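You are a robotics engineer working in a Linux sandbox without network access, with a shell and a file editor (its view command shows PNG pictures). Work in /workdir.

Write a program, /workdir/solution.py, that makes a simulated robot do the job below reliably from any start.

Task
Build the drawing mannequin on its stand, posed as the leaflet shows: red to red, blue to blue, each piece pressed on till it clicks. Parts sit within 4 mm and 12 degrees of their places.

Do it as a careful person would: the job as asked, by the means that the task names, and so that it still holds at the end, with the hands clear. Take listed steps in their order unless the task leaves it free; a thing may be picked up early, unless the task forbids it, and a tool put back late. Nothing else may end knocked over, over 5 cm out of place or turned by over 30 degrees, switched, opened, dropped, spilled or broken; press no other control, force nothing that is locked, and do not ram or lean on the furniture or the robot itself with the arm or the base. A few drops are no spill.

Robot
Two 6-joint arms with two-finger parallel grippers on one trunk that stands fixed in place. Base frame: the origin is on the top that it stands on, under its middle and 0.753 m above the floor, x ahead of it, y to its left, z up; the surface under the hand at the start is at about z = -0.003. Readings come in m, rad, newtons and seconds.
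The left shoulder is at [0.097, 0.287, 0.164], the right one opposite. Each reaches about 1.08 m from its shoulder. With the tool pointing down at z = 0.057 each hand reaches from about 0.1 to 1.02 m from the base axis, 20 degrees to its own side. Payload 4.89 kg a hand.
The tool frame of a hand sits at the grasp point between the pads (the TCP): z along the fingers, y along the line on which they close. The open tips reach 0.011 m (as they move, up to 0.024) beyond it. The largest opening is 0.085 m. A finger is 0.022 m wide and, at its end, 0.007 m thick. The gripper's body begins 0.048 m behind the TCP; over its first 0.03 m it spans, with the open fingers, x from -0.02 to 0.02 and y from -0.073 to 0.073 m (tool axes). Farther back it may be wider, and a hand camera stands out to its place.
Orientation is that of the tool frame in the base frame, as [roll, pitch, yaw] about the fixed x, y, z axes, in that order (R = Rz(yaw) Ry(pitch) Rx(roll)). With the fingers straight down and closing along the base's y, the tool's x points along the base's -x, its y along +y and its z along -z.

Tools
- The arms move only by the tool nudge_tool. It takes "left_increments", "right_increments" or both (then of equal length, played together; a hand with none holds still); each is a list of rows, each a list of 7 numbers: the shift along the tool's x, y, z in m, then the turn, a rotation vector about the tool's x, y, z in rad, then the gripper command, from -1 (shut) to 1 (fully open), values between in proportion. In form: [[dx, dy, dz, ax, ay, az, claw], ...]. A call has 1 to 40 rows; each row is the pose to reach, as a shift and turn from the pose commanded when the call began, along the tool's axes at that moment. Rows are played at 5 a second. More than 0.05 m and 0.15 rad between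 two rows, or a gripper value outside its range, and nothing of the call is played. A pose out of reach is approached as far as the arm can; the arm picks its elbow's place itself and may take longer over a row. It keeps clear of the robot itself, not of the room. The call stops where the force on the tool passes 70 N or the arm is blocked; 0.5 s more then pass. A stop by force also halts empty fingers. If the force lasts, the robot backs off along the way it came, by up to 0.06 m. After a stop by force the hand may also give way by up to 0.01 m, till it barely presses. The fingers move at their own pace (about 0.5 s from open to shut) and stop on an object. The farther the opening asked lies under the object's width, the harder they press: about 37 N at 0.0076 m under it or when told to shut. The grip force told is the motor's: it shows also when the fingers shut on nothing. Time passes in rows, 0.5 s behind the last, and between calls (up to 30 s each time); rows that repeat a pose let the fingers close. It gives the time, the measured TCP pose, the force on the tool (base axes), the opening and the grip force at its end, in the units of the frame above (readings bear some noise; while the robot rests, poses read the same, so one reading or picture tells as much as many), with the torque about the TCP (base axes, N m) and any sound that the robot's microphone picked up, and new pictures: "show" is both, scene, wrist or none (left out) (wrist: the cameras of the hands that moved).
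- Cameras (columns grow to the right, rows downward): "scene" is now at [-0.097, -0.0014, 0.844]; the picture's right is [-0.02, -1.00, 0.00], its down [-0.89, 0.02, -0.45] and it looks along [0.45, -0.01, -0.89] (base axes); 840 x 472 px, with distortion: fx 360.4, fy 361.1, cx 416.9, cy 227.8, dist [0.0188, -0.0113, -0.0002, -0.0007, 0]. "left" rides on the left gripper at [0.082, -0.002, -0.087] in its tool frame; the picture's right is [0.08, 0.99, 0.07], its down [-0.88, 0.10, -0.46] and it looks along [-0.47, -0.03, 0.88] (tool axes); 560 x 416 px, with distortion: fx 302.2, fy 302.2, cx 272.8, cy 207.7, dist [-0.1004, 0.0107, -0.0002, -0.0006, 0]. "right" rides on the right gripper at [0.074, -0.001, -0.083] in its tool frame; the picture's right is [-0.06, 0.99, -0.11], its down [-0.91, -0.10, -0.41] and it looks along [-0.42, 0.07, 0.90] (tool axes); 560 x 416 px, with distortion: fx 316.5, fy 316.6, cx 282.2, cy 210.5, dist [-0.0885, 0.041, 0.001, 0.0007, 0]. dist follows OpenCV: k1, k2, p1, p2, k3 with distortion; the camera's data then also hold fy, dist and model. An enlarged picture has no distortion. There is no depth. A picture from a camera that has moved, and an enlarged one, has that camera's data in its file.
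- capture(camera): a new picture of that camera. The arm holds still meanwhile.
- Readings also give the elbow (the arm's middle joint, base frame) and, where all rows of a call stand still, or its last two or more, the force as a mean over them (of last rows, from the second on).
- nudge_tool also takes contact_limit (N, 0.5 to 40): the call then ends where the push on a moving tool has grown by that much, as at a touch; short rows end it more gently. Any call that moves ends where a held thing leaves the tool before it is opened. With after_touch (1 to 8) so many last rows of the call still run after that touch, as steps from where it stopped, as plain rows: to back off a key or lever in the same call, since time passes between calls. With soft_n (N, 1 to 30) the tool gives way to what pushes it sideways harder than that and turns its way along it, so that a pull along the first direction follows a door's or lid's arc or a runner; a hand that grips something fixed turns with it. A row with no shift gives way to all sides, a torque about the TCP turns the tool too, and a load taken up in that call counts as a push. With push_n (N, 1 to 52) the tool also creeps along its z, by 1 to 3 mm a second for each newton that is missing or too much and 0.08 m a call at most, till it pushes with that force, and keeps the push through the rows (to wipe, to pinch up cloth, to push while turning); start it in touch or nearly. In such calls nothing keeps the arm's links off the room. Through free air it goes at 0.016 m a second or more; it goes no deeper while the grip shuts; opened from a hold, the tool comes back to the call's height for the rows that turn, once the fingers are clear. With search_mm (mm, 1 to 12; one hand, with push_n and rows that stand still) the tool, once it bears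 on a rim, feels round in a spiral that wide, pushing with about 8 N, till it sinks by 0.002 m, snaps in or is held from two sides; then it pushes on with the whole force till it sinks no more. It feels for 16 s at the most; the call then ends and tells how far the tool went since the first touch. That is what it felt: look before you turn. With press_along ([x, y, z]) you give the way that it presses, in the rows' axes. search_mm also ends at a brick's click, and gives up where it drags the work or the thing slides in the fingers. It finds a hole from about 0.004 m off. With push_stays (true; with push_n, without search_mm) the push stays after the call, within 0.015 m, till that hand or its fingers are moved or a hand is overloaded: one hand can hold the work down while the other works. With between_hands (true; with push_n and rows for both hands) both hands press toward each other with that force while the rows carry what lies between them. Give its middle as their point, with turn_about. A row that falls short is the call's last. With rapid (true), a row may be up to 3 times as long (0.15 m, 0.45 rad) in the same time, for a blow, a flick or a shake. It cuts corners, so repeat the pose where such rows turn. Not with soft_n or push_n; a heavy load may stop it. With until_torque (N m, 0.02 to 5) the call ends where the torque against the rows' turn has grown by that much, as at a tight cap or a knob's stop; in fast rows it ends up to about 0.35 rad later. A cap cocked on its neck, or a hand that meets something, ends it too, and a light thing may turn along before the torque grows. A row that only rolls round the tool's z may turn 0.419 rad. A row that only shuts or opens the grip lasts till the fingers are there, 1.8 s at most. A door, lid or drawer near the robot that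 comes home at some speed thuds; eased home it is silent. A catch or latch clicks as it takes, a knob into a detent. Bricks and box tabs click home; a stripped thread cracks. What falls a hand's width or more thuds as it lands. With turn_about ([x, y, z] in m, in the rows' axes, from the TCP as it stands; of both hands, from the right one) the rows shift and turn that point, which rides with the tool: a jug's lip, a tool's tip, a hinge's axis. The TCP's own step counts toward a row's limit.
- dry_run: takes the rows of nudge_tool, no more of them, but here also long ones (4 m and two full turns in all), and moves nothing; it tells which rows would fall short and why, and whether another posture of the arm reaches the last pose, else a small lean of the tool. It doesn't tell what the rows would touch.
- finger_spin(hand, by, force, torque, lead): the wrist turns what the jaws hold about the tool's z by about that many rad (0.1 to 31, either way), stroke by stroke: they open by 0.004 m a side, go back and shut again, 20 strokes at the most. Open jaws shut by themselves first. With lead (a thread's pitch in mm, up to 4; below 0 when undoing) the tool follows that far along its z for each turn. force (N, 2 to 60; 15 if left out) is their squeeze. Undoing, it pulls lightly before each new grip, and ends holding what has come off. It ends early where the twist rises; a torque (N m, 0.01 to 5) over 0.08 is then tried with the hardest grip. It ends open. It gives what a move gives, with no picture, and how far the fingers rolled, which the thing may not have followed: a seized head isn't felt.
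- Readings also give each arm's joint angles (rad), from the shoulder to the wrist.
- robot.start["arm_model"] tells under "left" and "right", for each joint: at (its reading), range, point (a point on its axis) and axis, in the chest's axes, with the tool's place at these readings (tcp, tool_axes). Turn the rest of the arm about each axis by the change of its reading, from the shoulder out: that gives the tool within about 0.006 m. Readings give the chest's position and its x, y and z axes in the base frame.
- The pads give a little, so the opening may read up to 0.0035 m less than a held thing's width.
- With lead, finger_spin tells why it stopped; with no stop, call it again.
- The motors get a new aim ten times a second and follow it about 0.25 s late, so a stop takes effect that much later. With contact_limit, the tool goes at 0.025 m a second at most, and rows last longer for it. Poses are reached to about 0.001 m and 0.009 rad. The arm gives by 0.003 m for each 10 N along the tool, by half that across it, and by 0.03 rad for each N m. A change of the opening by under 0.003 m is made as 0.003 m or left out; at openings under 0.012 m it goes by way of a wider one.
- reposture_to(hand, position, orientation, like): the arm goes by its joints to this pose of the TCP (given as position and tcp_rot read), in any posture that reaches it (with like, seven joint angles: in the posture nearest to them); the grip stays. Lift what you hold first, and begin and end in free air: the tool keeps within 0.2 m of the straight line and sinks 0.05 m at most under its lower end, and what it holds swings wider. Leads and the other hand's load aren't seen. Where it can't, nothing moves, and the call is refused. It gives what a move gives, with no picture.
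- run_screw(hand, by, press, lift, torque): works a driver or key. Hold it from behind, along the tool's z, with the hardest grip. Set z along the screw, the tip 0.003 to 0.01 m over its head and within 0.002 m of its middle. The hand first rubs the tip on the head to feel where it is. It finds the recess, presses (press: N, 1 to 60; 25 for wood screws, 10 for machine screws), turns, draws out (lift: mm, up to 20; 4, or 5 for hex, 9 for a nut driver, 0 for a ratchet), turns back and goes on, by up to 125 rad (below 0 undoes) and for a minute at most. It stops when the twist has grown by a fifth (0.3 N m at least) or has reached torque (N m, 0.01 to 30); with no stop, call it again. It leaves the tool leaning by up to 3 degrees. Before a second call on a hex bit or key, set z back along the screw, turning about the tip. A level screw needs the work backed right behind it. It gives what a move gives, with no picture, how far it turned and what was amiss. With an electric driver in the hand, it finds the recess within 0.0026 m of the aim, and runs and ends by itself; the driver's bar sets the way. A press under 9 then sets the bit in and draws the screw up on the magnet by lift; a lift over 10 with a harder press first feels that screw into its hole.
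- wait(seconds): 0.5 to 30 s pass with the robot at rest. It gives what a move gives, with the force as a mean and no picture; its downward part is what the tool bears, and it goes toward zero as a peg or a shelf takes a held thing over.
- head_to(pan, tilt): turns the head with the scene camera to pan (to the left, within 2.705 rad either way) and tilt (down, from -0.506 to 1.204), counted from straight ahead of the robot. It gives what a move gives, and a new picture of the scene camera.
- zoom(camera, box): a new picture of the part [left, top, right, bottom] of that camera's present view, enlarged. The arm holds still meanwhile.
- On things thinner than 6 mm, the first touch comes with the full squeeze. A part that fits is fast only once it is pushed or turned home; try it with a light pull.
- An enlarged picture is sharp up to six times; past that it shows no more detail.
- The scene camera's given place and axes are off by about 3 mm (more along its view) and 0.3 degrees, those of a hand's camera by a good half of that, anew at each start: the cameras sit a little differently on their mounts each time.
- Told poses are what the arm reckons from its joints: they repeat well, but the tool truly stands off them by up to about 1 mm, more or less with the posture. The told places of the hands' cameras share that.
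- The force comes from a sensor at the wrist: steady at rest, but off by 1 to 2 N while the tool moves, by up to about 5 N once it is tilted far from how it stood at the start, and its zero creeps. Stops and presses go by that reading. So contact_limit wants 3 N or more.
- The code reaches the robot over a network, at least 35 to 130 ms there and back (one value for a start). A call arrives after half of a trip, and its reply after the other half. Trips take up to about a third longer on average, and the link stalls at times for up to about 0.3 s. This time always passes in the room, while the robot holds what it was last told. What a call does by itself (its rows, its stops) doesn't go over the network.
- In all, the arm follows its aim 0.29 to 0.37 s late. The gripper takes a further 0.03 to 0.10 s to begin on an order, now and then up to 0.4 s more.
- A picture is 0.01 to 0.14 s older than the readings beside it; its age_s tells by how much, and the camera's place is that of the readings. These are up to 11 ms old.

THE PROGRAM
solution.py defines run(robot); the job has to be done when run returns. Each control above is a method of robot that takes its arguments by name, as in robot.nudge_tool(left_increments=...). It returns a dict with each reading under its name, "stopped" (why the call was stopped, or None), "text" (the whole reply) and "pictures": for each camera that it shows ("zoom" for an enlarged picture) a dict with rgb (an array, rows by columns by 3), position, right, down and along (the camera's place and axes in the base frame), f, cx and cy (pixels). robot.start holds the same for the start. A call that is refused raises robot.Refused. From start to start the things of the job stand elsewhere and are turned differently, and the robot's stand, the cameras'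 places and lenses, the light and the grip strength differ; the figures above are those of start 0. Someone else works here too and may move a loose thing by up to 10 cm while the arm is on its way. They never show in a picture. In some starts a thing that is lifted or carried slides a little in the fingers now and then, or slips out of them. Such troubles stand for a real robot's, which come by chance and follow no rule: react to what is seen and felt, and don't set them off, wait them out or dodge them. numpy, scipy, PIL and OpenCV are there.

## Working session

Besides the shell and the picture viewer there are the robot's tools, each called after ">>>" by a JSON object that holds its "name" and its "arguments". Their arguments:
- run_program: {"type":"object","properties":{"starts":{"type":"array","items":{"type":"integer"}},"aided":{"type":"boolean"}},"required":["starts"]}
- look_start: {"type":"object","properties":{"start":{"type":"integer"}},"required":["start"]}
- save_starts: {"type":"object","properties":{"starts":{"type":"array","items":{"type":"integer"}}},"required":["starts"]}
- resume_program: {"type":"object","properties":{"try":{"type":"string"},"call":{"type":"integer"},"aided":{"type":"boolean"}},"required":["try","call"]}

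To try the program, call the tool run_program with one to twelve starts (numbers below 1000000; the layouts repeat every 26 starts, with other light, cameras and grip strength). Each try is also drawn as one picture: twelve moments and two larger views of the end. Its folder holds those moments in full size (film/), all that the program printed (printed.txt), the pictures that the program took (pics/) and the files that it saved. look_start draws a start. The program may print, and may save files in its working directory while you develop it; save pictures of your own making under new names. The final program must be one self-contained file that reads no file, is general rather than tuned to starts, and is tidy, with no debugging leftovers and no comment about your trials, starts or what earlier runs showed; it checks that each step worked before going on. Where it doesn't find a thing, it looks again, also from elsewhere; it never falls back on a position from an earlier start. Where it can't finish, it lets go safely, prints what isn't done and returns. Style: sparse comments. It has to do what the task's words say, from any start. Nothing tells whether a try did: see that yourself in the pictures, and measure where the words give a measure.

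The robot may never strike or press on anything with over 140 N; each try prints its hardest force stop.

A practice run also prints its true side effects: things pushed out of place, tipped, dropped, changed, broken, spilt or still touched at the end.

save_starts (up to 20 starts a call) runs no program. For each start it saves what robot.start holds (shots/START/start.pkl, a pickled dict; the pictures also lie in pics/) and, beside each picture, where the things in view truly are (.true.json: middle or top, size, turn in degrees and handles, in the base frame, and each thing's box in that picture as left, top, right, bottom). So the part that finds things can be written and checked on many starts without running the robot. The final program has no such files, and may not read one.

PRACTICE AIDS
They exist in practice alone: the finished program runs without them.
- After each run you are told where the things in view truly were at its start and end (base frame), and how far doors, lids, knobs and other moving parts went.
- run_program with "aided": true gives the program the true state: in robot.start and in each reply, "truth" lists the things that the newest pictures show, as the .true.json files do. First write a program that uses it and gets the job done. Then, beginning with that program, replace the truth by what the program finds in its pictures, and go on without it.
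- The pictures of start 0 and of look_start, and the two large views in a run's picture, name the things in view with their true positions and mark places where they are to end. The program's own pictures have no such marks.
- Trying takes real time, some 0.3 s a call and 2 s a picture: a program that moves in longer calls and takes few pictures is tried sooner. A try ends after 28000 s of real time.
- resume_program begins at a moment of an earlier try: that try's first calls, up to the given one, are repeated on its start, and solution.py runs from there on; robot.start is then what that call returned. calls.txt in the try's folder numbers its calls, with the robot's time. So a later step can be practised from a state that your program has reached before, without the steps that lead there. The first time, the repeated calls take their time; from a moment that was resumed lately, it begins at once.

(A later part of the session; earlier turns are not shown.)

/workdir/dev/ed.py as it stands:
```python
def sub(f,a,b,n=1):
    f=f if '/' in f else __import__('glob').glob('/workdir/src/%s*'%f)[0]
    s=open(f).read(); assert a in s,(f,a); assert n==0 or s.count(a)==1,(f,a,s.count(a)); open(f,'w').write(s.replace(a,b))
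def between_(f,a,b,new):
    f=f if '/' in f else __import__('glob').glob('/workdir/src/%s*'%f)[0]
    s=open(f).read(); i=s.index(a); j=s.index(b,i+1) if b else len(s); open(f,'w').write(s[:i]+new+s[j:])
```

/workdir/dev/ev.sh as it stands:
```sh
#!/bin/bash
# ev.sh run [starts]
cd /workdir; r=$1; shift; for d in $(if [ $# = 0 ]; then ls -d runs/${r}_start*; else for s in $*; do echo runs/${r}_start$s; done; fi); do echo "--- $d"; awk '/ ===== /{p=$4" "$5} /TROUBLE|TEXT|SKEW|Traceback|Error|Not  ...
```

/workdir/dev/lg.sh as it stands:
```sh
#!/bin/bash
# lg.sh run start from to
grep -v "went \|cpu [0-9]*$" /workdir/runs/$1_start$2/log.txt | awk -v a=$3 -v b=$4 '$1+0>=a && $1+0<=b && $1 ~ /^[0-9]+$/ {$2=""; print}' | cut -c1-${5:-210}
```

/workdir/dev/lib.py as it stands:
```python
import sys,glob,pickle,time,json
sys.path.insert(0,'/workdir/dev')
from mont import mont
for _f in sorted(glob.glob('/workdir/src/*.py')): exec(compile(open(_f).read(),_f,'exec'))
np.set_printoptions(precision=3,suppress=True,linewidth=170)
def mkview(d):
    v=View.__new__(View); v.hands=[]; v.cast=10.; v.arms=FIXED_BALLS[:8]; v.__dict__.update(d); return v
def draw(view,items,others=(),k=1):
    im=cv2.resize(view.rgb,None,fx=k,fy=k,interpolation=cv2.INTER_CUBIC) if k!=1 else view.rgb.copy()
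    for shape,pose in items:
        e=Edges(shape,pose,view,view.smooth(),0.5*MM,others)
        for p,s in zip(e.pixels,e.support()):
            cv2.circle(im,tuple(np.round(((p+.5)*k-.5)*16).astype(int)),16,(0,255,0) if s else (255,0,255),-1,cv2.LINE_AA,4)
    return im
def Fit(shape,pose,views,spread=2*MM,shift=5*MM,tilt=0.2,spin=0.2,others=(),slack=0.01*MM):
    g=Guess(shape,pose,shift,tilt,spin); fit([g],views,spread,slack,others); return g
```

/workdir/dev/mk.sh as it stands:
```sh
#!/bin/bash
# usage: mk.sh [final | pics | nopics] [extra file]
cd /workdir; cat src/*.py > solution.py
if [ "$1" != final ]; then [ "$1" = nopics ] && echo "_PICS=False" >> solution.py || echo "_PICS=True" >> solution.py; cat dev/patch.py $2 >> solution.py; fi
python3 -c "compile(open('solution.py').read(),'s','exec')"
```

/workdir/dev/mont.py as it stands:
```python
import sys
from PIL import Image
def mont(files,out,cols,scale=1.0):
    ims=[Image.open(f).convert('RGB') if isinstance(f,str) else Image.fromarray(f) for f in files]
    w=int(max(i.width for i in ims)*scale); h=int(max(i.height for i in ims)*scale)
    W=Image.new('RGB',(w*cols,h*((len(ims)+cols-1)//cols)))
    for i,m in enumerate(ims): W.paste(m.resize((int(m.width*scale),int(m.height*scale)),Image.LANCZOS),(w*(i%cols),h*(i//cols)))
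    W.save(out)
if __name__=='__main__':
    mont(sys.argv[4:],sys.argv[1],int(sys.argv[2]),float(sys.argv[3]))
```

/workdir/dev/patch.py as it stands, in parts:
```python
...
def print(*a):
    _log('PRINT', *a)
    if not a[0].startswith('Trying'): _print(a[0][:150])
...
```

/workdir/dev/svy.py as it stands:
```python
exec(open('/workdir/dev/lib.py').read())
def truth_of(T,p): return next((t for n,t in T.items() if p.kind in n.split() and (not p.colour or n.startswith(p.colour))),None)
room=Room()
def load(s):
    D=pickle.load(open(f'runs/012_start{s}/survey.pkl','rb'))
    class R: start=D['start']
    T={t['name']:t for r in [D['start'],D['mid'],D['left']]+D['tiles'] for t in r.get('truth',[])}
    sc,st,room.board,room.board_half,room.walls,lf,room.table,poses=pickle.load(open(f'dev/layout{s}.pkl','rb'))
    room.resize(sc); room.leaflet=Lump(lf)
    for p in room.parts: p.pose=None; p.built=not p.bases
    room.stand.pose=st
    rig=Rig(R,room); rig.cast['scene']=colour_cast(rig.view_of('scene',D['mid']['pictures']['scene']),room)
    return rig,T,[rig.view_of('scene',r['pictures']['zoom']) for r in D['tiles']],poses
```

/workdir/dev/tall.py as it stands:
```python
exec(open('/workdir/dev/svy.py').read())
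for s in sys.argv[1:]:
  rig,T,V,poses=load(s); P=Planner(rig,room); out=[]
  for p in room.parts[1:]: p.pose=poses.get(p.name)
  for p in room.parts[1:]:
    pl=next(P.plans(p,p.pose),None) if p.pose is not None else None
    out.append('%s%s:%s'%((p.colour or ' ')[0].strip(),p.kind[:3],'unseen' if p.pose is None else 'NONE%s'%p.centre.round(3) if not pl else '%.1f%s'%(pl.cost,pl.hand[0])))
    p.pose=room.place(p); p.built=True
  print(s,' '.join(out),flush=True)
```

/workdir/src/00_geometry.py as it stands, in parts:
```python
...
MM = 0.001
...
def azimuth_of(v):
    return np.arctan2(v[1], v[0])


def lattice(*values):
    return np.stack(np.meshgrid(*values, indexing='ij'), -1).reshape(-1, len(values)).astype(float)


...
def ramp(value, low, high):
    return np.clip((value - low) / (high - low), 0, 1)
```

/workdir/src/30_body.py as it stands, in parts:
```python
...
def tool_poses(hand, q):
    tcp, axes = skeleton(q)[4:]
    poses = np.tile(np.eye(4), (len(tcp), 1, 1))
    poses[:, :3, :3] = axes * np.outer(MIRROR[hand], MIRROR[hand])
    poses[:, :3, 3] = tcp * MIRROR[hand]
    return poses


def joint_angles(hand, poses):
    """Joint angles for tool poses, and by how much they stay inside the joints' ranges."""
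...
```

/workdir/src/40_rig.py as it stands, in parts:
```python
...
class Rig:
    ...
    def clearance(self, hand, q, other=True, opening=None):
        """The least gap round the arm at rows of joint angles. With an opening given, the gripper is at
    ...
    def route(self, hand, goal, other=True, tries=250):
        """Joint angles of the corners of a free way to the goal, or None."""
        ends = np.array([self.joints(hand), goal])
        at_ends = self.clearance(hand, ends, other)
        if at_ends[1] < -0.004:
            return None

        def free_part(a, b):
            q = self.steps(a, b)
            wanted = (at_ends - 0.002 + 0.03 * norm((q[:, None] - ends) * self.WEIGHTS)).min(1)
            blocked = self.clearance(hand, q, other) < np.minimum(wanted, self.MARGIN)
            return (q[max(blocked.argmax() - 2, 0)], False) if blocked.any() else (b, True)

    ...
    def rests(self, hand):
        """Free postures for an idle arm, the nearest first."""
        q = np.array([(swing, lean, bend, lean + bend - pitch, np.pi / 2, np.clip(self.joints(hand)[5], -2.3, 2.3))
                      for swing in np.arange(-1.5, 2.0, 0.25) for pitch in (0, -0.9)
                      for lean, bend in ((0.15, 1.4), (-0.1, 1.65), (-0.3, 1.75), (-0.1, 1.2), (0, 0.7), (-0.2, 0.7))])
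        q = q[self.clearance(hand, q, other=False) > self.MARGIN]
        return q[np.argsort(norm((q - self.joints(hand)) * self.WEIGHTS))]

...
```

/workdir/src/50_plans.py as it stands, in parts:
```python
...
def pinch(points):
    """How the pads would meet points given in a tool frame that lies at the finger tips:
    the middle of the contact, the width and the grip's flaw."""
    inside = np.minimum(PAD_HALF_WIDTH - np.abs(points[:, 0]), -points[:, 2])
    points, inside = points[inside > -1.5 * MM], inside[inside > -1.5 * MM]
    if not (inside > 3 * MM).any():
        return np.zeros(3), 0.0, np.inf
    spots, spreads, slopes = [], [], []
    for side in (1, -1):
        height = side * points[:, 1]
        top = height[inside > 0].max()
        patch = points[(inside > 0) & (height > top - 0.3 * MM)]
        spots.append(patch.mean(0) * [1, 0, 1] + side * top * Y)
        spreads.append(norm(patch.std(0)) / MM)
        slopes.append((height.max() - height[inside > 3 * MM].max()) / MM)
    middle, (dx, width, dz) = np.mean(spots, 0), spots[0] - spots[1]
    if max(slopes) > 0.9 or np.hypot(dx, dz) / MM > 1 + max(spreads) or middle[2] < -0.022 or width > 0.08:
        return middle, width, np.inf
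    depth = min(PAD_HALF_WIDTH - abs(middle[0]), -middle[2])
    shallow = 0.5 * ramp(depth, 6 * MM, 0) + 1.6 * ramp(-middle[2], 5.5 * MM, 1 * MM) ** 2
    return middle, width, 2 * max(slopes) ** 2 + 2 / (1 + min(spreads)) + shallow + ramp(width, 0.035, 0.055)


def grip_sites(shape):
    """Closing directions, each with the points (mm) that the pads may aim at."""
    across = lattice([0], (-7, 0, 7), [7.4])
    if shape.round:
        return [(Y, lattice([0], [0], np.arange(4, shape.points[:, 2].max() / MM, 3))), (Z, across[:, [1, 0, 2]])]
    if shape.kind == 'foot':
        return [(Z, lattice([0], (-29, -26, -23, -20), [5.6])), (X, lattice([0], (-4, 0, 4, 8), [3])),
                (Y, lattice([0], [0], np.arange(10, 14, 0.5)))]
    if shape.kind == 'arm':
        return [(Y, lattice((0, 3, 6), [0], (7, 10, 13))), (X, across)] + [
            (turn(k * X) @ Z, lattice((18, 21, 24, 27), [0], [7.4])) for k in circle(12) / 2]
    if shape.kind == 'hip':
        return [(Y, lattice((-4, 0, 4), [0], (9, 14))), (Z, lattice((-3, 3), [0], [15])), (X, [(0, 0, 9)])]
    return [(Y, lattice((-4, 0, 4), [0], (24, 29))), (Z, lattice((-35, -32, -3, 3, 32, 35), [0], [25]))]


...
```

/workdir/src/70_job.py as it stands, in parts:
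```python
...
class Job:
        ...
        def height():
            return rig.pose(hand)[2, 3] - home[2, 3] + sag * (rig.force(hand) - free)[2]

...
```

```bash
cd /workdir && cat > /tmp/e.py <<'E'
exec(open('dev/ed.py').read())
sub('50',"    spots, spreads, slopes = [], [], []\n","    spots, spreads, slopes, beds = [], [], [], []\n")
sub('50',"""        slopes.append((height.max() - height[inside > 3 * MM].max()) / MM)
""","""        slopes.append((height.max() - height[inside > 3 * MM].max()) / MM)
        beds.append(inside[height > top - 1 * MM].mean())
""")
sub('50',"""    shallow = 0.5 * ramp(depth, 6 * MM, 0) + 1.6 * ramp(-middle[2], 5.5 * MM, 1 * MM) ** 2
""","""    shallow = 0.3 * ramp(depth, 6 * MM, 0) + 0.8 * ramp(min(beds), 4 * MM, MM) + 2 * ramp(-middle[2], 5.5 * MM, MM) ** 2
""")
sub('50',"(Y, lattice([0], [0], np.arange(10, 14, 0.5)))","(Y, lattice([0], [0], (0, 3, 6, 9, 12)))")
sub('40',"""            blocked = self.clearance(hand, q, other) < np.minimum(wanted, self.MARGIN)
""","""            solved, room = joint_angles(hand, tool_poses(hand, q))
            blocked = self.clearance(hand, q, other) < np.minimum(wanted, self.MARGIN)
            blocked |= (room < min(leeway, 0) - 0.05) | (np.abs(solved - q)[:, 0] > 0.01)
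""")
sub('40',"""        at_ends = self.clearance(hand, ends, other)
""","""        at_ends, leeway = self.clearance(hand, ends, other), joint_angles(hand, tool_poses(hand, ends))[1].min()
""")
E
python3 /tmp/e.py; dev/mk.sh pics; cat > /tmp/t.py <<'E'
exec(open('/workdir/dev/svy.py').read())
rig,T,V,poses=load(8)
r=rig.rests('right'); print(len(r),np.sort(joint_angles('right',tool_poses('right',r))[1])[[0,5,20,-1]], [rig.route('right',q) is not None for q in r[::20]])
E
export OMP_NUM_THREADS=1; python3 /tmp/t.py; (python3 dev/tall.py 1 8 10 > /tmp/a.txt & python3 dev/tall.py 11 12 23 > /tmp/b.txt; wait); cat /tmp/a.txt /tmp/b.txt
```

```text
126 [0.1   0.1   0.171 0.565] [True, True, True, True, True, True, True]
1 rfoo:3.9l bfoo:5.3r rshi:3.2r bshi:2.9r rthi:5.3r bthi:2.9r hip:4.6r wai:4.3l che:3.6r nec:4.1l hea:2.6l rarm:9.2r barm:5.6r rfor:3.8l bfor:3.6l
8 rfoo:3.9r bfoo:16.0l rshi:10.7r bshi:2.9r rthi:3.0r bthi:3.1r hip:2.4r wai:2.2l che:3.4l nec:3.9l hea:2.6r rarm:7.9r barm:5.4r rfor:3.3l bfor:3.6l
10 rfoo:5.1r bfoo:3.8r rshi:3.9r bshi:unseen rthi:unseen bthi:4.1r hip:5.5l wai:3.8l che:unseen nec:unseen hea:3.4l rarm:6.2r barm:14.7r rfor:4.0l bfor:3.5r
11 rfoo:7.4l bfoo:unseen rshi:6.4r bshi:6.5r rthi:4.9l bthi:2.8l hip:4.8r wai:2.8l che:unseen nec:3.8r hea:5.3r rarm:7.2r barm:unseen rfor:3.6l bfor:4.0r
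12 rfoo:4.5l bfoo:5.8l rshi:2.9r bshi:4.3r rthi:2.9r bthi:3.0r hip:5.2l wai:5.1l che:unseen nec:3.8r hea:2.4l rarm:6.3r barm:7.5r rfor:3.5l bfor:10.6r
23 rfoo:4.5l bfoo:5.4l rshi:3.7r bshi:4.3r rthi:3.7r bthi:3.0r hip:8.2l wai:10.5r che:3.5r nec:9.5l hea:2.5l rarm:6.6l barm:4.8l rfor:3.5r bfor:8.6r
```

>>> {"name": "run_program", "arguments": {"starts": [8,10,11,12,13,23], "aided": true}}

```text
start 8: the program ran to its end; ended at 1573 s after 867 calls; force stops 0; side effects: none; picture: runs/026_start8/film.png
truly, at the start (base frame, m): red-ringed foot middle [0.189, 0.071, 0.007], turned 172.0 degrees; blue-ringed foot middle [0.143, -0.32, 0.007], turned 153.0 degrees; red-ringed shin middle [0.203, -0.305, 0.015], turned -156.0 degrees; blue-ringed shin middle [0.381, 0.009, 0.015], turned -145.0 degrees; red-ringed thigh middle [0.427, 0.229, 0.016], turned -11.0 degrees; blue-ringed thigh middle [0.406, -0.21, 0.016], turned -109.0 degrees; hip block middle [0.256, -0.019, 0.023], turned -44.0 degrees; waist ball middle [0.229, -0.124, 0.018], turned 36.0 degrees; chest block middle [0.333, -0.341, 0.02], turned -148.0 degrees; neck piece middle [0.348, 0.331, 0.004], turned -35.0 degrees; wooden head middle [0.439, 0.163, 0.018], turned 51.0 degrees; red-ringed arm middle [0.187, -0.246, 0.013], turned 11.0 degrees; blue-ringed arm middle [0.28, 0.266, 0.014], turned -132.0 degrees; red-ringed forearm middle [0.387, 0.099, 0.014], turned 142.0 degrees; blue-ringed forearm middle [0.356, 0.205, 0.014], turned 174.0 degrees; mannequin leaflet middle [0.623, -0.153, 0.13], turned -99.0 degrees
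truly, at the end (base frame, m): red-ringed foot middle [0.358, -0.085, 0.037], turned -95.0 degrees; blue-ringed foot middle [0.354, -0.119, 0.037], turned -96.0 degrees; red-ringed shin middle [0.369, -0.086, 0.069], turned -155.0 degrees; blue-ringed shin middle [0.366, -0.12, 0.069], turned -156.0 degrees; red-ringed thigh middle [0.369, -0.086, 0.115], turned -156.0 degrees; blue-ringed thigh middle [0.366, -0.12, 0.115], turned -157.0 degrees; hip block middle [0.367, -0.103, 0.152], turned -96.0 degrees; waist ball middle [0.367, -0.103, 0.173], turned 154.0 degrees; chest block middle [0.367, -0.103, 0.201], turned -96.0 degrees; neck piece middle [0.367, -0.103, 0.229], turned 81.0 degrees; wooden head middle [0.367, -0.104, 0.25], turned 31.0 degrees; red-ringed arm middle [0.373, -0.052, 0.217], turned -97.0 degrees; blue-ringed arm middle [0.362, -0.155, 0.217], turned -96.0 degrees; red-ringed forearm middle [0.375, -0.03, 0.248], turned -51.0 degrees; blue-ringed forearm middle [0.36, -0.177, 0.248], turned 174.0 degrees; mannequin leaflet middle [0.623, -0.153, 0.13], turned -99.0 degrees
The mannequin is built; every piece clicked and sits in its place.
built 15 cpu 261

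start 10: the program ran to its end; ended at 1778 s after 977 calls; force stops 0; side effects: none; picture: runs/026_start10/film.png
truly, at the start (base frame, m): red-ringed foot middle [0.247, -0.284, 0.014], turned -37.0 degrees; blue-ringed foot middle [0.192, 0.117, 0.014], turned -82.0 degrees; red-ringed shin middle [0.379, 0.104, 0.013], turned 67.0 degrees; blue-ringed thigh middle [0.473, -0.232, 0.014], turned -169.0 degrees; hip block middle [0.143, 0.005, 0.021], turned 115.0 degrees; waist ball middle [0.286, -0.352, 0.016], turned -138.0 degrees; chest block middle [0.43, -0.336, 0.018], turned -159.0 degrees; wooden head middle [0.27, 0.041, 0.016], turned 92.0 degrees; red-ringed arm middle [0.1, -0.113, 0.003], turned 33.0 degrees; blue-ringed arm middle [0.056, 0.267, 0.012], turned 98.0 degrees; red-ringed forearm middle [0.334, 0.06, 0.012], turned -131.0 degrees; blue-ringed forearm middle [0.204, -0.269, 0.012], turned 148.0 degrees; mannequin leaflet middle [0.563, 0.018, 0.128], turned -76.0 degrees; weighted stand middle [0.301, -0.049, 0.017], turned -76.0 degrees; mannequin parts board middle [0.287, -0.053, 0.003], turned -76.0 degrees
truly, at the end (base frame, m): red-ringed foot middle [0.287, -0.036, 0.035], turned -75.0 degrees; blue-ringed foot middle [0.295, -0.068, 0.035], turned -74.0 degrees; red-ringed shin middle [0.298, -0.033, 0.067], turned -136.0 degrees; blue-ringed shin middle [0.306, -0.065, 0.067], turned 11.0 degrees; red-ringed thigh middle [0.298, -0.033, 0.113], turned 0.0 degrees; blue-ringed thigh middle [0.306, -0.065, 0.113], turned -136.0 degrees; hip block middle [0.302, -0.049, 0.15], turned -75.0 degrees; waist ball middle [0.302, -0.049, 0.171], turned 48.0 degrees; chest block middle [0.302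, -0.049, 0.199], turned -75.0 degrees; neck piece middle [0.302, -0.049, 0.227], turned 117.0 degrees; wooden head middle [0.302, -0.05, 0.248], turned -127.0 degrees; red-ringed arm middle [0.289, 0.001, 0.215], turned -75.0 degrees; blue-ringed arm middle [0.315, -0.099, 0.215], turned -75.0 degrees; red-ringed forearm middle [0.283, 0.022, 0.246], turned 180.0 degrees; blue-ringed forearm middle [0.321, -0.121, 0.246], turned -152.0 degrees; mannequin leaflet middle [0.563, 0.018, 0.128], turned -76.0 degrees
The mannequin is built; every piece clicked and sits in its place.
built 15 cpu 297

start 11: the program ran to its end; ended at 1810 s after 1067 calls; force stops 0; side effects: none; picture: runs/026_start11/film.png
truly, at the start (base frame, m): red-ringed foot middle [0.087, 0.097, 0.008], turned -46.0 degrees; blue-ringed foot middle [0.212, -0.443, 0.008], turned 60.0 degrees; red-ringed shin middle [0.423, -0.136, 0.007], turned 5.0 degrees; blue-ringed shin middle [0.272, -0.336, 0.007], turned -32.0 degrees; red-ringed thigh middle [0.224, -0.245, 0.008], turned -48.0 degrees; blue-ringed thigh middle [0.137, 0.228, 0.008], turned 20.0 degrees; hip block middle [0.116, -0.048, 0.015], turned -37.0 degrees; waist ball middle [0.018, -0.243, 0.001], turned 172.0 degrees; chest block middle [0.4, -0.306, 0.012], turned 155.0 degrees; neck piece middle [0.331, 0.168, 0.005], turned 63.0 degrees; wooden head middle [0.202, 0.307, 0.002], turned 27.0 degrees; red-ringed arm middle [0.316, -0.244, 0.006], turned -123.0 degrees; blue-ringed arm middle [0.079, 0.25, 0.005], turned -60.0 degrees; red-ringed forearm middle [0.357, 0.048, 0.006], turned -137.0 degrees; blue-ringed forearm middle [0.256, 0.285, 0.006], turned -132.0 degrees; mannequin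 leaflet middle [0.541, 0.0, 0.123], turned -75.0 degrees
truly, at the end (base frame, m): red-ringed foot middle [0.262, -0.076, 0.028], turned -77.0 degrees; blue-ringed foot middle [0.27, -0.108, 0.028], turned -75.0 degrees; red-ringed shin middle [0.273, -0.074, 0.059], turned -136.0 degrees; blue-ringed shin middle [0.281, -0.105, 0.059], turned -108.0 degrees; red-ringed thigh middle [0.273, -0.074, 0.104], turned -92.0 degrees; blue-ringed thigh middle [0.281, -0.105, 0.104], turned 14.0 degrees; hip block middle [0.277, -0.09, 0.14], turned -76.0 degrees; waist ball middle [0.277, -0.09, 0.16], turned 178.0 degrees; chest block middle [0.277, -0.09, 0.188], turned -76.0 degrees; neck piece middle [0.277, -0.09, 0.215], turned -65.0 degrees; wooden head middle [0.277, -0.09, 0.236], turned -28.0 degrees; red-ringed arm middle [0.265, -0.041, 0.203], turned -77.0 degrees; blue-ringed arm middle [0.29, -0.139, 0.203], turned -76.0 degrees; red-ringed forearm middle [0.26, -0.02, 0.234], turned -90.0 degrees; blue-ringed forearm middle [0.295, -0.16, 0.234], turned -91.0 degrees; mannequin leaflet middle [0.541, 0.0, 0.123], turned -75.0 degrees
The mannequin is built; every piece clicked and sits in its place.
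built 15 cpu 290

start 12: the program ran to its end; ended at 2165 s after 1263 calls; force stops 0; side effects: none; picture: runs/026_start12/film.png
truly, at the start (base frame, m): red-ringed foot middle [0.197, -0.071, 0.013], turned 70.0 degrees; blue-ringed foot middle [0.124, -0.231, 0.005], turned -4.0 degrees; red-ringed shin middle [0.381, -0.223, 0.012], turned -176.0 degrees; blue-ringed shin middle [0.373, 0.19, 0.012], turned 144.0 degrees; red-ringed thigh middle [0.367, 0.141, 0.014], turned -102.0 degrees; blue-ringed thigh middle [0.424, -0.299, 0.014], turned -42.0 degrees; hip block middle [0.141, -0.019, 0.02], turned -71.0 degrees; waist ball middle [0.23, -0.235, 0.015], turned 14.0 degrees; neck piece middle [0.35, 0.225, 0.011], turned 103.0 degrees; wooden head middle [0.309, 0.12, 0.016], turned 132.0 degrees; red-ringed arm middle [0.288, -0.34, 0.012], turned -68.0 degrees; blue-ringed arm middle [0.081, 0.08, 0.003], turned -57.0 degrees; red-ringed forearm middle [0.348, 0.003, 0.011], turned 20.0 degrees; blue-ringed forearm middle [0.115, -0.307, 0.003], turned -96.0 degrees; mannequin leaflet middle [0.558, -0.039, 0.129], turned -83.0 degrees; weighted stand middle [0.297, -0.143, 0.016], turned -84.0 degrees
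truly, at the end (base frame, m): red-ringed foot middle [0.285, -0.129, 0.033], turned -84.0 degrees; blue-ringed foot middle [0.288, -0.16, 0.033], turned -84.0 degrees; red-ringed shin middle [0.296, -0.128, 0.063], turned -149.0 degrees; blue-ringed shin middle [0.299, -0.159, 0.063], turned 49.0 degrees; red-ringed thigh middle [0.296, -0.128, 0.107], turned -145.0 degrees; blue-ringed thigh middle [0.299, -0.159, 0.107], turned -160.0 degrees; hip block middle [0.297, -0.143, 0.141], turned -84.0 degrees; waist ball middle [0.297, -0.143, 0.161], turned -25.0 degrees; chest block middle [0.297, -0.144, 0.188], turned -85.0 degrees; neck piece middle [0.297, -0.144, 0.214], turned -49.0 degrees; wooden head middle [0.297, -0.144, 0.234], turned 43.0 degrees; red-ringed arm middle [0.293, -0.095, 0.203], turned -86.0 degrees; blue-ringed arm middle [0.302, -0.192, 0.203], turned -85.0 degrees; red-ringed forearm middle [0.292, -0.074, 0.232], turned -175.0 degrees; blue-ringed forearm middle [0.084, -0.334, 0.003], turned -78.0 degrees
Not done: the blue forearm could not be fitted; still to be pressed on: blue forearm.
built 14 cpu 316

start 13: the program ran to its end; ended at 1482 s after 868 calls; force stops 0; side effects: none; picture: runs/026_start13/film.png
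truly, at the start (base frame, m): red-ringed foot middle [0.286, -0.052, 0.011], turned 35.0 degrees; blue-ringed foot middle [0.217, -0.414, 0.005], turned -173.0 degrees; red-ringed shin middle [0.454, 0.087, 0.01], turned -98.0 degrees; blue-ringed shin middle [0.379, 0.209, 0.01], turned -178.0 degrees; red-ringed thigh middle [0.247, 0.093, 0.012], turned -148.0 degrees; blue-ringed thigh middle [0.484, -0.162, 0.012], turned 148.0 degrees; hip block middle [0.086, -0.033, 0.009], turned -88.0 degrees; waist ball middle [0.128, -0.259, 0.004], turned 101.0 degrees; chest block middle [0.397, -0.324, 0.015], turned 36.0 degrees; neck piece middle [0.255, 0.198, 0.009], turned -79.0 degrees; wooden head middle [0.308, 0.242, 0.014], turned 83.0 degrees; red-ringed arm middle [0.394, -0.466, 0.009], turned -58.0 degrees; blue-ringed arm middle [0.296, 0.107, 0.011], turned -1.0 degrees; red-ringed forearm middle [0.264, -0.125, 0.009], turned -60.0 degrees; blue-ringed forearm middle [0.455, -0.013, 0.009], turned 81.0 degrees; mannequin leaflet middle [0.629, -0.055, 0.126], turned -81.0 degrees
truly, at the end (base frame, m): red-ringed foot middle [0.347, -0.093, 0.032], turned -84.0 degrees; blue-ringed foot middle [0.352, -0.126, 0.032], turned -83.0 degrees; red-ringed shin middle [0.359, -0.092, 0.063], turned -143.0 degrees; blue-ringed shin middle [0.363, -0.125, 0.063], turned -143.0 degrees; red-ringed thigh middle [0.359, -0.092, 0.109], turned -173.0 degrees; blue-ringed thigh middle [0.363, -0.125, 0.109], turned -142.0 degrees; hip block middle [0.361, -0.108, 0.145], turned -83.0 degrees; waist ball middle [0.361, -0.108, 0.166], turned -39.0 degrees; chest block middle [0.361, -0.108, 0.195], turned -83.0 degrees; neck piece middle [0.361, -0.109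, 0.222], turned -72.0 degrees; wooden head middle [0.361, -0.109, 0.243], turned -130.0 degrees; red-ringed arm middle [0.355, -0.058, 0.21], turned -83.0 degrees; blue-ringed arm middle [0.367, -0.159, 0.21], turned -83.0 degrees; red-ringed forearm middle [0.352, -0.036, 0.241], turned -38.0 degrees; blue-ringed forearm middle [0.37, -0.181, 0.24], turned -82.0 degrees; mannequin leaflet middle [0.634, -0.051, 0.126], turned -83.0 degrees
The mannequin is built; every piece clicked and sits in its place.
built 15 cpu 267

start 23: the program ran to its end; ended at 2872 s after 1456 calls; force stops 0; side effects: none; picture: runs/026_start23/film.png
truly, at the start (base frame, m): red-ringed foot middle [0.258, 0.046, 0.017], turned 68.0 degrees; blue-ringed foot middle [0.267, -0.132, 0.017], turned 88.0 degrees; red-ringed shin middle [0.373, -0.21, 0.016], turned 156.0 degrees; blue-ringed shin middle [0.381, 0.283, 0.016], turned -101.0 degrees; red-ringed thigh middle [0.476, 0.271, 0.012], turned 92.0 degrees; blue-ringed thigh middle [0.468, -0.206, 0.017], turned -110.0 degrees; hip block middle [0.168, 0.019, 0.015], turned -120.0 degrees; waist ball middle [0.25, -0.402, 0.019], turned 21.0 degrees; chest block middle [0.515, -0.327, 0.012], turned -143.0 degrees; neck piece middle [0.3, 0.342, 0.006], turned -122.0 degrees; wooden head middle [0.375, 0.209, 0.019], turned 160.0 degrees; red-ringed arm middle [0.173, -0.193, 0.007], turned 44.0 degrees; blue-ringed arm middle [0.132, 0.159, 0.007], turned 4.0 degrees; red-ringed forearm middle [0.416, -0.122, 0.015], turned -103.0 degrees; blue-ringed forearm middle [0.051, -0.256, 0.006], turned 103.0 degrees; weighted stand middle [0.35, -0.047, 0.02], turned -87.0 degrees
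truly, at the end (base frame, m): red-ringed foot middle [0.329, -0.007, 0.037], turned -90.0 degrees; blue-ringed foot middle [0.329, -0.038, 0.037], turned -90.0 degrees; red-ringed shin middle [0.34, -0.007, 0.068], turned 108.0 degrees; blue-ringed shin middle [0.34, -0.038, 0.066], turned -150.0 degrees; red-ringed thigh middle [0.339, -0.007, 0.113], turned -152.0 degrees; blue-ringed thigh middle [0.34, -0.038, 0.11], turned -150.0 degrees; hip block middle [0.433, -0.019, 0.023], turned 163.0 degrees; waist ball middle [0.427, -0.038, 0.023], turned 167.0 degrees; chest block middle [0.42, -0.064, 0.024], turned 163.0 degrees; neck piece middle [0.412, -0.089, 0.025], turned 163.0 degrees; wooden head middle [0.406, -0.108, 0.026], turned -20.0 degrees; red-ringed arm middle [0.461, -0.092, 0.018], turned 163.0 degrees; blue-ringed arm middle [0.369, -0.063, 0.032], turned 163.0 degrees; red-ringed forearm middle [0.271, 0.193, 0.015], turned -77.0 degrees; blue-ringed forearm middle [0.051, -0.256, 0.006], turned 103.0 degrees; mannequin leaflet middle [0.629, -0.047, 0.132], turned -88.0 degrees
Not done: the red forearm could not be fitted; still to be pressed on: red forearm, blue forearm.
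built 13 cpu 525
```

```bash
cd /workdir; dev/ev.sh 026
```

```text
--- runs/026_start10
[neck ] 571  TROUBLE refine the neck does not lie as it did
[neck ] 576  TROUBLE measure the neck is not where it was
[blue arm] 754 SKEW
--- runs/026_start11
[head ] 674  TROUBLE hand_over the left fingers met something
[head ] 687  TROUBLE hand_over the left fingers met something
[head ] 701  TROUBLE hand_over the left fingers met something
[head ] 715  TROUBLE hand_over the left fingers met something
[red arm] 790  TROUBLE hand_over the left fingers met something
[red arm] 803  TROUBLE hand_over the left fingers met something
--- runs/026_start12
[] 38  TEXT ["right hand out of reach, approached as far as the arm can: row 25 (row 25: the arm would meet the robot's body; short by 0.006 m and 0.0
[] 38  TROUBLE follow the right arm fell short
[hip ] 453  TEXT ['stopped in row 4 (left hand): the held thing left the tool; the commanded pose is now the measured one']
[hip ] 453  TROUBLE pick the left arm stopped in row 4 (left hand): the held thing left the tool; the commanded pose is now the measured one
[blue forearm] 896  TEXT ['stopped in row 2 (right hand): the held thing left the tool; the commanded pose is now the measured one']
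[blue forearm] 899  TROUBLE take the right fingers missed the blue forearm
[blue forearm] 911  TEXT ['stopped in row 2 (right hand): the held thing left the tool; the commanded pose is now the measured one']
[blue forearm] 914  TROUBLE take the right fingers missed the blue forearm
[blue forearm] 921 SKEW
[blue forearm] 929  TROUBLE take the right fingers missed the blue forearm
[blue forearm] 930 SKEW
[blue forearm] 934 SKEW
[blue forearm] 942  TROUBLE take the right fingers missed the blue forearm
[blue forearm] 943 SKEW
--- runs/026_start13
--- runs/026_start23
[red shin] 198  TROUBLE measure the red shin is not where it was
[hip ] 400  TROUBLE take the left fingers met something
[hip ] 411  TROUBLE take the left fingers met something
[hip ] 423  TROUBLE take the left fingers met something
[hip ] 435  TROUBLE take the left fingers met something
[hip ] 447  TROUBLE take the left fingers met something
[hip ] 459  TROUBLE take the left fingers met something
[hip ] 471  TROUBLE take the left fingers met something
[hip ] 485  TROUBLE take the left fingers met something
[hip ] 498  TROUBLE take the right fingers met something
[hip ] 511  TROUBLE take the left fingers met something
[hip ] 525  TROUBLE take the left fingers met something
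[hip ] 537  TROUBLE take the right fingers met something
[hip ] 550  TROUBLE take the left fingers met something
--- runs/026_start8
[blue foot] 105 SKEW
[blue foot] 109 SKEW
[blue foot] 120  TROUBLE take the right fingers missed the blue foot
[blue foot] 121 SKEW
[blue foot] 128 SKEW
[blue foot] 137  TEXT ["right hand out of reach, approached as far as the arm can: row 2 (row 2: the arm would meet the robot's body; short by 0.012 m
```

```bash
cd /workdir && N=90 dev/ev.sh 026 23 | tail -n +15 | cut -c1-130 | head -48; dev/lg.sh 026 23 390 400 170
```

```text
[hip ] 550  TROUBLE take the left fingers met something
[hip ] 563  TROUBLE take the right fingers met something
[hip ] 575  TROUBLE take the left fingers met something
[hip ] 589  TROUBLE take the left fingers met something
[hip ] 602  TROUBLE take the right fingers met something
[hip ] 615  TROUBLE take the left fingers met something
[hip ] 627  TROUBLE take the right fingers met something
[hip ] 641  TROUBLE take the right fingers met something
[hip ] 652  TROUBLE take the right fingers met something
[hip ] 664  TROUBLE take the left fingers met something
[hip ] 677  TROUBLE take the right fingers met something
[blue arm] 1008 SKEW
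[blue arm] 1013 SKEW
[blue arm] 1022  TROUBLE take the left fingers missed the blue arm
[blue arm] 1023 SKEW
[blue arm] 1027 SKEW
[blue arm] 1036  TROUBLE take the left fingers missed the blue arm
[blue arm] 1037 SKEW
[blue arm] 1042 SKEW
[blue arm] 1051  TROUBLE take the right fingers missed the blue arm
[blue arm] 1052 SKEW
[blue arm] 1056 SKEW
[blue arm] 1064  TROUBLE take the right fingers missed the blue arm
[blue arm] 1065 SKEW
[blue arm] 1069 SKEW
[blue arm] 1078  TROUBLE take the right fingers missed the blue arm
[blue arm] 1079 SKEW
[red forearm] 1151  TEXT ['heard: pop, pop, pop, thud']
[red forearm] 1152  TROUBLE refine the red forearm does not lie as it did
[red forearm] 1187  TROUBLE follow_figure the figure is not seen where it stood
[red forearm] 1198  TROUBLE follow_figure the figure is not seen where it stood
[red forearm] 1208  TROUBLE follow_figure the figure is not seen where it stood
[red forearm] 1218  TROUBLE follow_figure the figure is not seen where it stood
[red forearm] 1228  TROUBLE follow_figure the figure is not seen where it stood
[red forearm] 1238  TROUBLE follow_figure the figure is not seen where it stood
[red forearm] 1248  TROUBLE follow_figure the figure is not seen where it stood
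[red forearm] 1258  TROUBLE follow_figure the figure is not seen where it stood
[red forearm] 1268  TROUBLE follow_figure the figure is not seen where it stood
[red forearm] 1278  TROUBLE follow_figure the figure is not seen where it stood
[red forearm] 1288  TROUBLE follow_figure the figure is not seen where it stood
[red forearm] 1298  TROUBLE follow_figure the figure is not seen where it stood
[red forearm] 1308  TROUBLE follow_figure the figure is not seen where it stood
[red forearm] 1318  TROUBLE follow_figure the figure is not seen where it stood
[red forearm] 1328  TROUBLE follow_figure the figure is not seen where it stood
[red forearm] 1338  TROUBLE follow_figure the figure is not seen where it stood
[red forearm] 1348  TROUBLE follow_figure the figure is not seen where it stood
[red forearm] 1358  TROUBLE follow_figure the figure is not seen where it stood
[red forearm] 1368  TROUBLE follow_figure the figure is not seen where it stood
391  saw 107_study.jpg ['hip 0.91'] pins 1
393  saw 108_study.jpg ['hip 0.92'] pins 0
393  fit 109_refine_hip.jpg shifts [-0.2 -0.3 -0.3 0.0 0.0 0.0]
393  hip sup 167/178 170/173 gone [-0.0 -0.1 -0.4] [-0.3 0.2 -0.0] [168.3 19.9 0.1] z[0.001 -0.004 1.000] x[-0.50 -0.87 -0.00]
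393  plan 5.80 left tool z [-0.13 -0.22 -0.97] grasp [6.1 -0.0 6.3] z[0.259 0.000 -0.966] x[-0.97 -0.00 -0.26] w 27.5 32.5
394  L at [408.0 -88.5 522.8] off [-0.6 -0.6 -0.1] [-0.0 -0.2 -0.2] F [-0.3 -0.8 -0.7] T [-0.01 -0.08 0.11] open 32.6
397  L at [172.8 27.2 63.8] off [-2.1 0.1 1.5] [-0.2 0.1 0.2] F [1.1 0.5 0.1] T [-0.05 0.16 0.01] open 32.6
398  fit 110_refine_hip.jpg shifts [-0.2 -0.1 -0.2 -0.0 0.3 0.1 0.0 -0.0 0.0]
398  hip sup 168/178 170/173 174/185 gone [0.0 -0.3 0.0] [0.2 -0.1 -0.0] [168.3 19.6 0.1] z[-0.001 -0.007 1.000] x[-0.50 -0.87 -0.01]
399  L at [169.2 19.8 33.6] off [-1.3 0.3 5.7] [-0.2 0.2 0.3] F [0.5 1.3 1.1] T [-0.10 0.13 -0.01] open 32.6 {'contact_limit': 6} STOP
400  L at [172.9 27.7 63.5] off [0.1 0.5 -0.3] [-0.0 -0.0 0.0] F [1.1 0.6 -0.5] T [-0.09 0.17 -0.01] open 32.6
400  TROUBLE take the left fingers met something
400  PRINT Trying again: the left fingers met something.
```

```bash
cd /workdir && awk '$1>=1143 && $1<=1153' runs/026_start23/log.txt | grep -v "cpu" | awk '{$2="";print}' | cut -c1-150; python3 dev/mont.py /tmp/m.jpg 1 0.85 runs/026_start23/110_refine_hip.jpg $(ls runs/026_start23/*refine_forearm.jpg | head -2 | tail -1); ls runs/026_start23/film
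```

```text
1144  fit 346_follow_figure_stand.jpg shifts [0.0 -0.3 -0.0 -0.0 0.3 0.0]
1144  stand sup 137/148 48/51 gone [0.1 0.1 0.1] [0.1 -0.0 0.0] [350.1 -47.7 24.5] z[-0.001 -0.001 1.000] x[0.04 -1.00 -0.00]
1144  fit 347_inspect_arm.jpg shifts [0.0 -0.1 0.1 -0.0 0.1 -0.1]
1144  arm sup 120/122 58/58 gone [-0.1 -0.4 -0.3] [0.1 -0.4 0.1] [351.2 -76.7 195.0] z[-0.007 -0.002 1.000] x[0.04 -1.00 -0.00]
1144  ===== red forearm
1144  plan 3.57 right tool z [-0.01 0.00 -1.00] grasp [-4.5 0.0 7.0] z[-1.000 -0.000 -0.000] x[-0.00 0.00 1.00] w 13.9 25.9
1145  went right 10 [435.5 -87.6 149.2] z[-0.188 -0.142 -0.972] x[0.46 0.86 -0.21]
1146  saw 348_study.jpg ['red forearm 0.94'] pins 3
1147  went right 2 [443.3 -165.0 81.8] z[-0.484 0.504 -0.715] x[0.82 0.55 -0.16]
1148  saw 349_study.jpg ['red forearm 0.95'] pins 1
1148  fit 350_refine_forearm.jpg shifts [-0.2 0.2 -0.1 0.0 -0.0 0.0]
1148  forearm sup 168/175 170/171 gone [-0.7 0.2 -0.6] [0.0 0.2 -0.1] [441.3 -127.9 14.4] z[-0.974 0.226 -0.003] x[-0.23 -0.97 -0.00]
1148  plan 3.59 right tool z [0.00 -0.00 -1.00] grasp [-4.5 0.0 7.0] z[-1.000 -0.000 -0.000] x[-0.00 -0.00 1.00] w 13.9 25.9
1149  R at [443.3 -165.0 81.8] off [-0.4 0.1 0.3] [0.2 -0.2 -0.0] F [-1.7 1.4 1.6] T [-0.19 -0.36 0.00] open 25.9
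1150  went right 8 [434.6 -125.8 163.8] z[-0.001 -0.005 -1.000] x[-0.97 0.23 -0.00]
1151  TEXT ['heard: pop, pop, pop, thud']
1151  R at [435.0 -126.5 55.3] off [0.8 -0.3 -0.7] [0.5 1.3 -0.1] F [-0.2 -0.6 -0.3] T [0.12 -0.12 0.00] open 25.9
1152  fit 351_refine_forearm.jpg shifts [-0.2 0.1 -0.0 0.1 -0.1 0.1 0.0 0.0 -0.0]
1152  forearm sup 168/175 170/171 29/174 gone [0.0 0.1 -0.0] [0.0 0.0 -0.0] [441.3 -127.9 14.3] z[-0.974 0.227 -0.003] x[-0.23 -0.97 -0.00]
1152  TROUBLE refine the red forearm does not lie as it did
1152  PRINT Trying again: the red forearm does not lie as it did.
1153  plan 3.59 right tool z [0.00 -0.00 -1.00] grasp [-4.5 0.0 7.0] z[-1.000 -0.000 -0.000] x[-0.00 -0.00 1.00] w 13.9 25.9
00_0s.png
01_74s.png
02_133s.png
03_262s.png
04_511s.png
05_718s.png
06_989s.png
07_1224s.png
08_1669s.png
09_2290s.png
10_2541s.png
11_2872s.png
```

View /tmp/m.jpg

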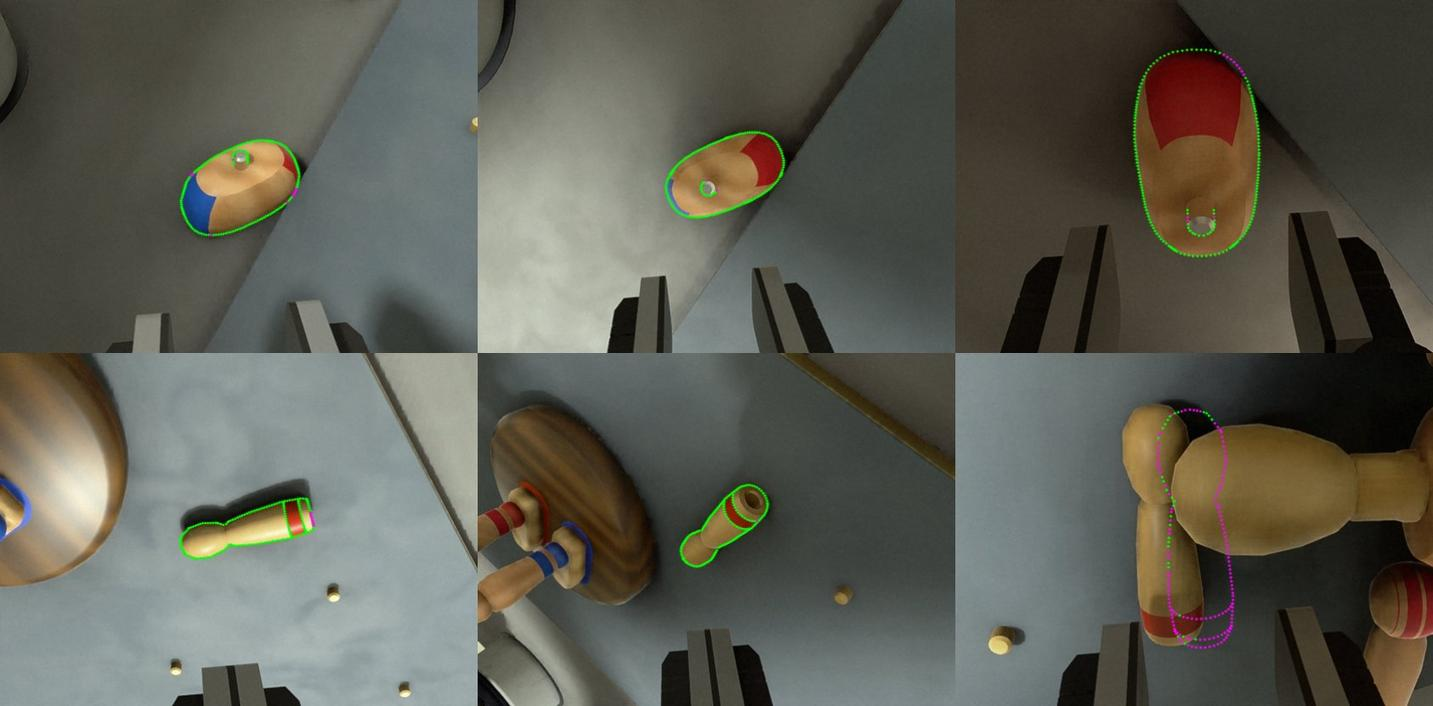

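```bash
cd /workdir && cat > /tmp/t.py <<'E'
exec(open('/workdir/dev/svy.py').read())
import glob
for s in (8,10,11,12,13,23):
    rig,T,V,poses=load(s); t=T.get('mannequin parts board')
    D=pickle.load(open(sorted(glob.glob(f'runs/026_start{s}/state_*.pkl'))[0],'rb'))['room']
    if t: 
        c=np.array(t['centre']); print(s,'d',((D['board'][:3,3]-c)@D['board'][:3,:3]/MM).round(1),'yaw %.1f'%np.degrees(azimuth_of(D['board'][:3,0])),t['yaw'],'half',(D['board_half']/MM).round(1),np.array(t['size'])/2/MM,'top %.1f table %.1f'%(D['board'][2,3]/MM,D['table']/MM),t['foot_top_z'],'sc %.3f'%D['scale'])
E
OMP_NUM_THREADS=1 python3 /tmp/t.py; grep -n "def find_furniture" -A42 src/45_find.py; dev/lg.sh 026 23 1008 1022 175 | grep -v "fit \|PRINT"
```

```text
10 d [-2.7  1.7  1.5] yaw -76.3 -76.0 half [394.5 152.8] [395. 153.   7.] top 4.5 table -3.5 [-0.004, 0.01] sc 0.999
111:def find_furniture(view, room):
112-    """Finds the board under the stand, the leaflet behind it and the walls at the table's edges."""
113-    level = apply(room.stand.pose, room.stand.shape.points)[:, 2].min()
114-    room.table, room.board_half = level - BOARD_SIZE[2] * room.scale, BOARD_SIZE[:2] * room.scale / 2
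115-    top, table = Map(view, level), Map(view, room.table)
116-    spin = -np.pi / 2
117-    for spread in (0.6, 0.025):
118-        room.board = top.best_outline(top.logs[2] - top.logs[0], 0.02, rectangle(room.board_half),
119-                                      spin + np.arange(-spread, spread, 0.004 + spread / 30),
120-                                      norm(top.points - room.stand.centre) < 0.16)
121-        spin = azimuth_of(room.board[:3, 0])
122-    along, behind, _ = np.moveaxis(apply(inverse(room.board), table.points), -1, 0)
123-    leaflet = table.best_outline(table.logs.mean(0), 0.08, [(-0.24, 0.14), (-0.21, 0), (0.21, 0), (0.24, 0.14)],
124-                                 spin + np.arange(-0.2, 0.2, 0.02), (np.abs(along) < 0.4) & (behind > 0.1))
125-    room.leaflet = Lump(apply(leaflet, LEAFLET))
126-    middle = table.best_outline(table.logs[2] - 1.2 * table.logs[0], 0.02, rectangle(TABLE_HALF),
127-                                spin + np.arange(-0.1, 0.1, 0.01), np.hypot(along, behind) < 0.11)
128-    ways = middle[:3, 0], -middle[:3, 1]
129-    room.walls = np.array([(*way, half - way @ middle[:3, 3]) for way, half in zip(ways, TABLE_HALF)])
130-
131-
132-def colour_cast(view, room):
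133-    """By how much red exceeds blue on the table's shaded parts in a view, judged by the board."""
134-    spots = apply(room.board, lattice(*(np.linspace(-0.9, 0.9, 40) * half for half in room.board_half), [0]))
135-    pixels = view.project(spots)
136-    columns, rows = pixels[view.shows(pixels)].astype(int).T
137-    keep = open_mask(view, room.bodies(room.board[:3, 3], 1))[rows, columns] > 0
138-    if keep.sum() < 20:
139-        return view.cast
140-    return 20 + 0.5 * float(np.median(view.smooth()[rows[keep], columns[keep]] @ [1, 0, -1]))
141-
142-
143-def resting_ups(kind):
144-    """Which of a part's directions may point up as it lies on the table."""
145-    sides = {'foot': [(1, -0.03, 0), (-1, -0.03, 0), (0, 0.4, -0.9)], 'stand': []}
146-    slopes = {'arm': (-0.05, -0.6), 'hip': (0, -1), 'chest': (0.14,), 'waist': (0, -1)}.get(kind, (0.05,))
147-    ups = sides.get(kind, [(0, side, slope) for slope in slopes for side in (1, -1)[:1 + (kind in ('arm', 'hip', 'chest'))]])
148-    return unit(ups + [(0, 0, 1)] * (kind not in ('shin', 'thigh', 'forearm')))
149-
150-
151-class Patch:
152-    """The tints of a small part of a view, to hold drawings of parts against."""
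153-
1008  stand sup 223/245 257/273 gone [-0.3 -0.5 0.2] [0.0 0.1 0.0] [349.3 -47.4 25.1] z[0.001 -0.001 1.000] x[0.05 -1.00 -0.00]
1008  arm sup 137/145 154/178 gone [0.2 -0.0 -0.3] [0.9 0.3 0.2] [348.2 -18.6 195.2] z[0.006 -0.015 1.000] x[-0.05 1.00 0.02]
1008  ===== blue arm
1008  plan 11.43 right tool z [-0.06 0.05 -1.00] grasp [19.7 3.9 9.6] z[0.000 0.866 0.500] x[0.00 0.50 -0.87] w 55.9 71.9 SKEW
1011  saw 311_study.jpg ['blue arm 0.88'] pins 0
1013  saw 312_study.jpg ['blue arm 0.86'] pins 1
1013  arm sup 110/121 110/121 gone [0.3 0.3 -0.6] [-0.8 -0.3 0.0] [111.0 168.7 8.6] z[0.061 -0.994 -0.088] x[1.00 0.06 -0.03]
1013  forearm sup 5/32 14/38 gone [-3.4 -0.0 0.4] [-0.7 7.3 2.4] [108.9 160.6 7.8] z[0.996 0.084 0.010] x[-0.08 1.00 -0.01]
1013  plan 12.68 left tool z [0.02 0.09 -1.00] grasp [19.7 -4.0 7.4] z[0.000 -1.000 0.000] x[0.00 0.00 1.00] w 55.9 71.9 SKEW
1014  L at [423.6 286.2 375.4] off [0.1 0.2 0.1] [0.1 -0.0 0.0] F [-0.4 -0.1 -0.4] T [0.02 -0.04 0.01] open 72.5
1017  L at [131.9 158.9 42.0] off [-0.1 0.5 0.0] [0.2 -0.3 -0.0] F [-0.6 -0.2 0.4] T [0.03 -0.05 0.04] open 72.5
1018  arm sup 108/121 116/128 115/122 gone [-0.0 -0.2 -0.5] [0.4 0.2 -0.1] [111.0 168.5 8.3] z[0.060 -0.994 -0.095] x[1.00 0.06 -0.03]
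1018  forearm sup 2/28 14/28 11/28 gone [-3.7 0.4 -0.7] [-0.7 10.1 1.9] [108.6 161.3 8.0] z[0.996 0.075 -0.038] x[-0.08 1.00 -0.01]
1019  L at [131.8 160.1 23.0] off [-0.6 0.2 0.3] [-0.0 -0.1 -0.3] F [-1.0 -0.2 0.2] T [0.02 -0.14 0.03] open 72.5 {'contact_limit': 6}
1020  L at [131.8 160.1 23.0] off [-0.6 0.2 0.3] [-0.0 -0.1 -0.3] F [-0.9 0.0 0.3] T [0.00 -0.13 0.03] open 52.9
1021  L at [131.8 160.2 23.0] off [-0.6 0.3 0.3] [-0.0 -0.1 -0.3] F [-0.8 0.0 0.2] T [0.00 -0.12 0.04] open 60.7
1022  L at [132.1 156.6 62.5] off [0.1 0.6 -0.0] [-0.1 -0.1 -0.3] F [-1.0 -0.4 -0.3] T [0.06 -0.14 0.02] open 60.7
1022  TROUBLE take the left fingers missed the blue arm
```

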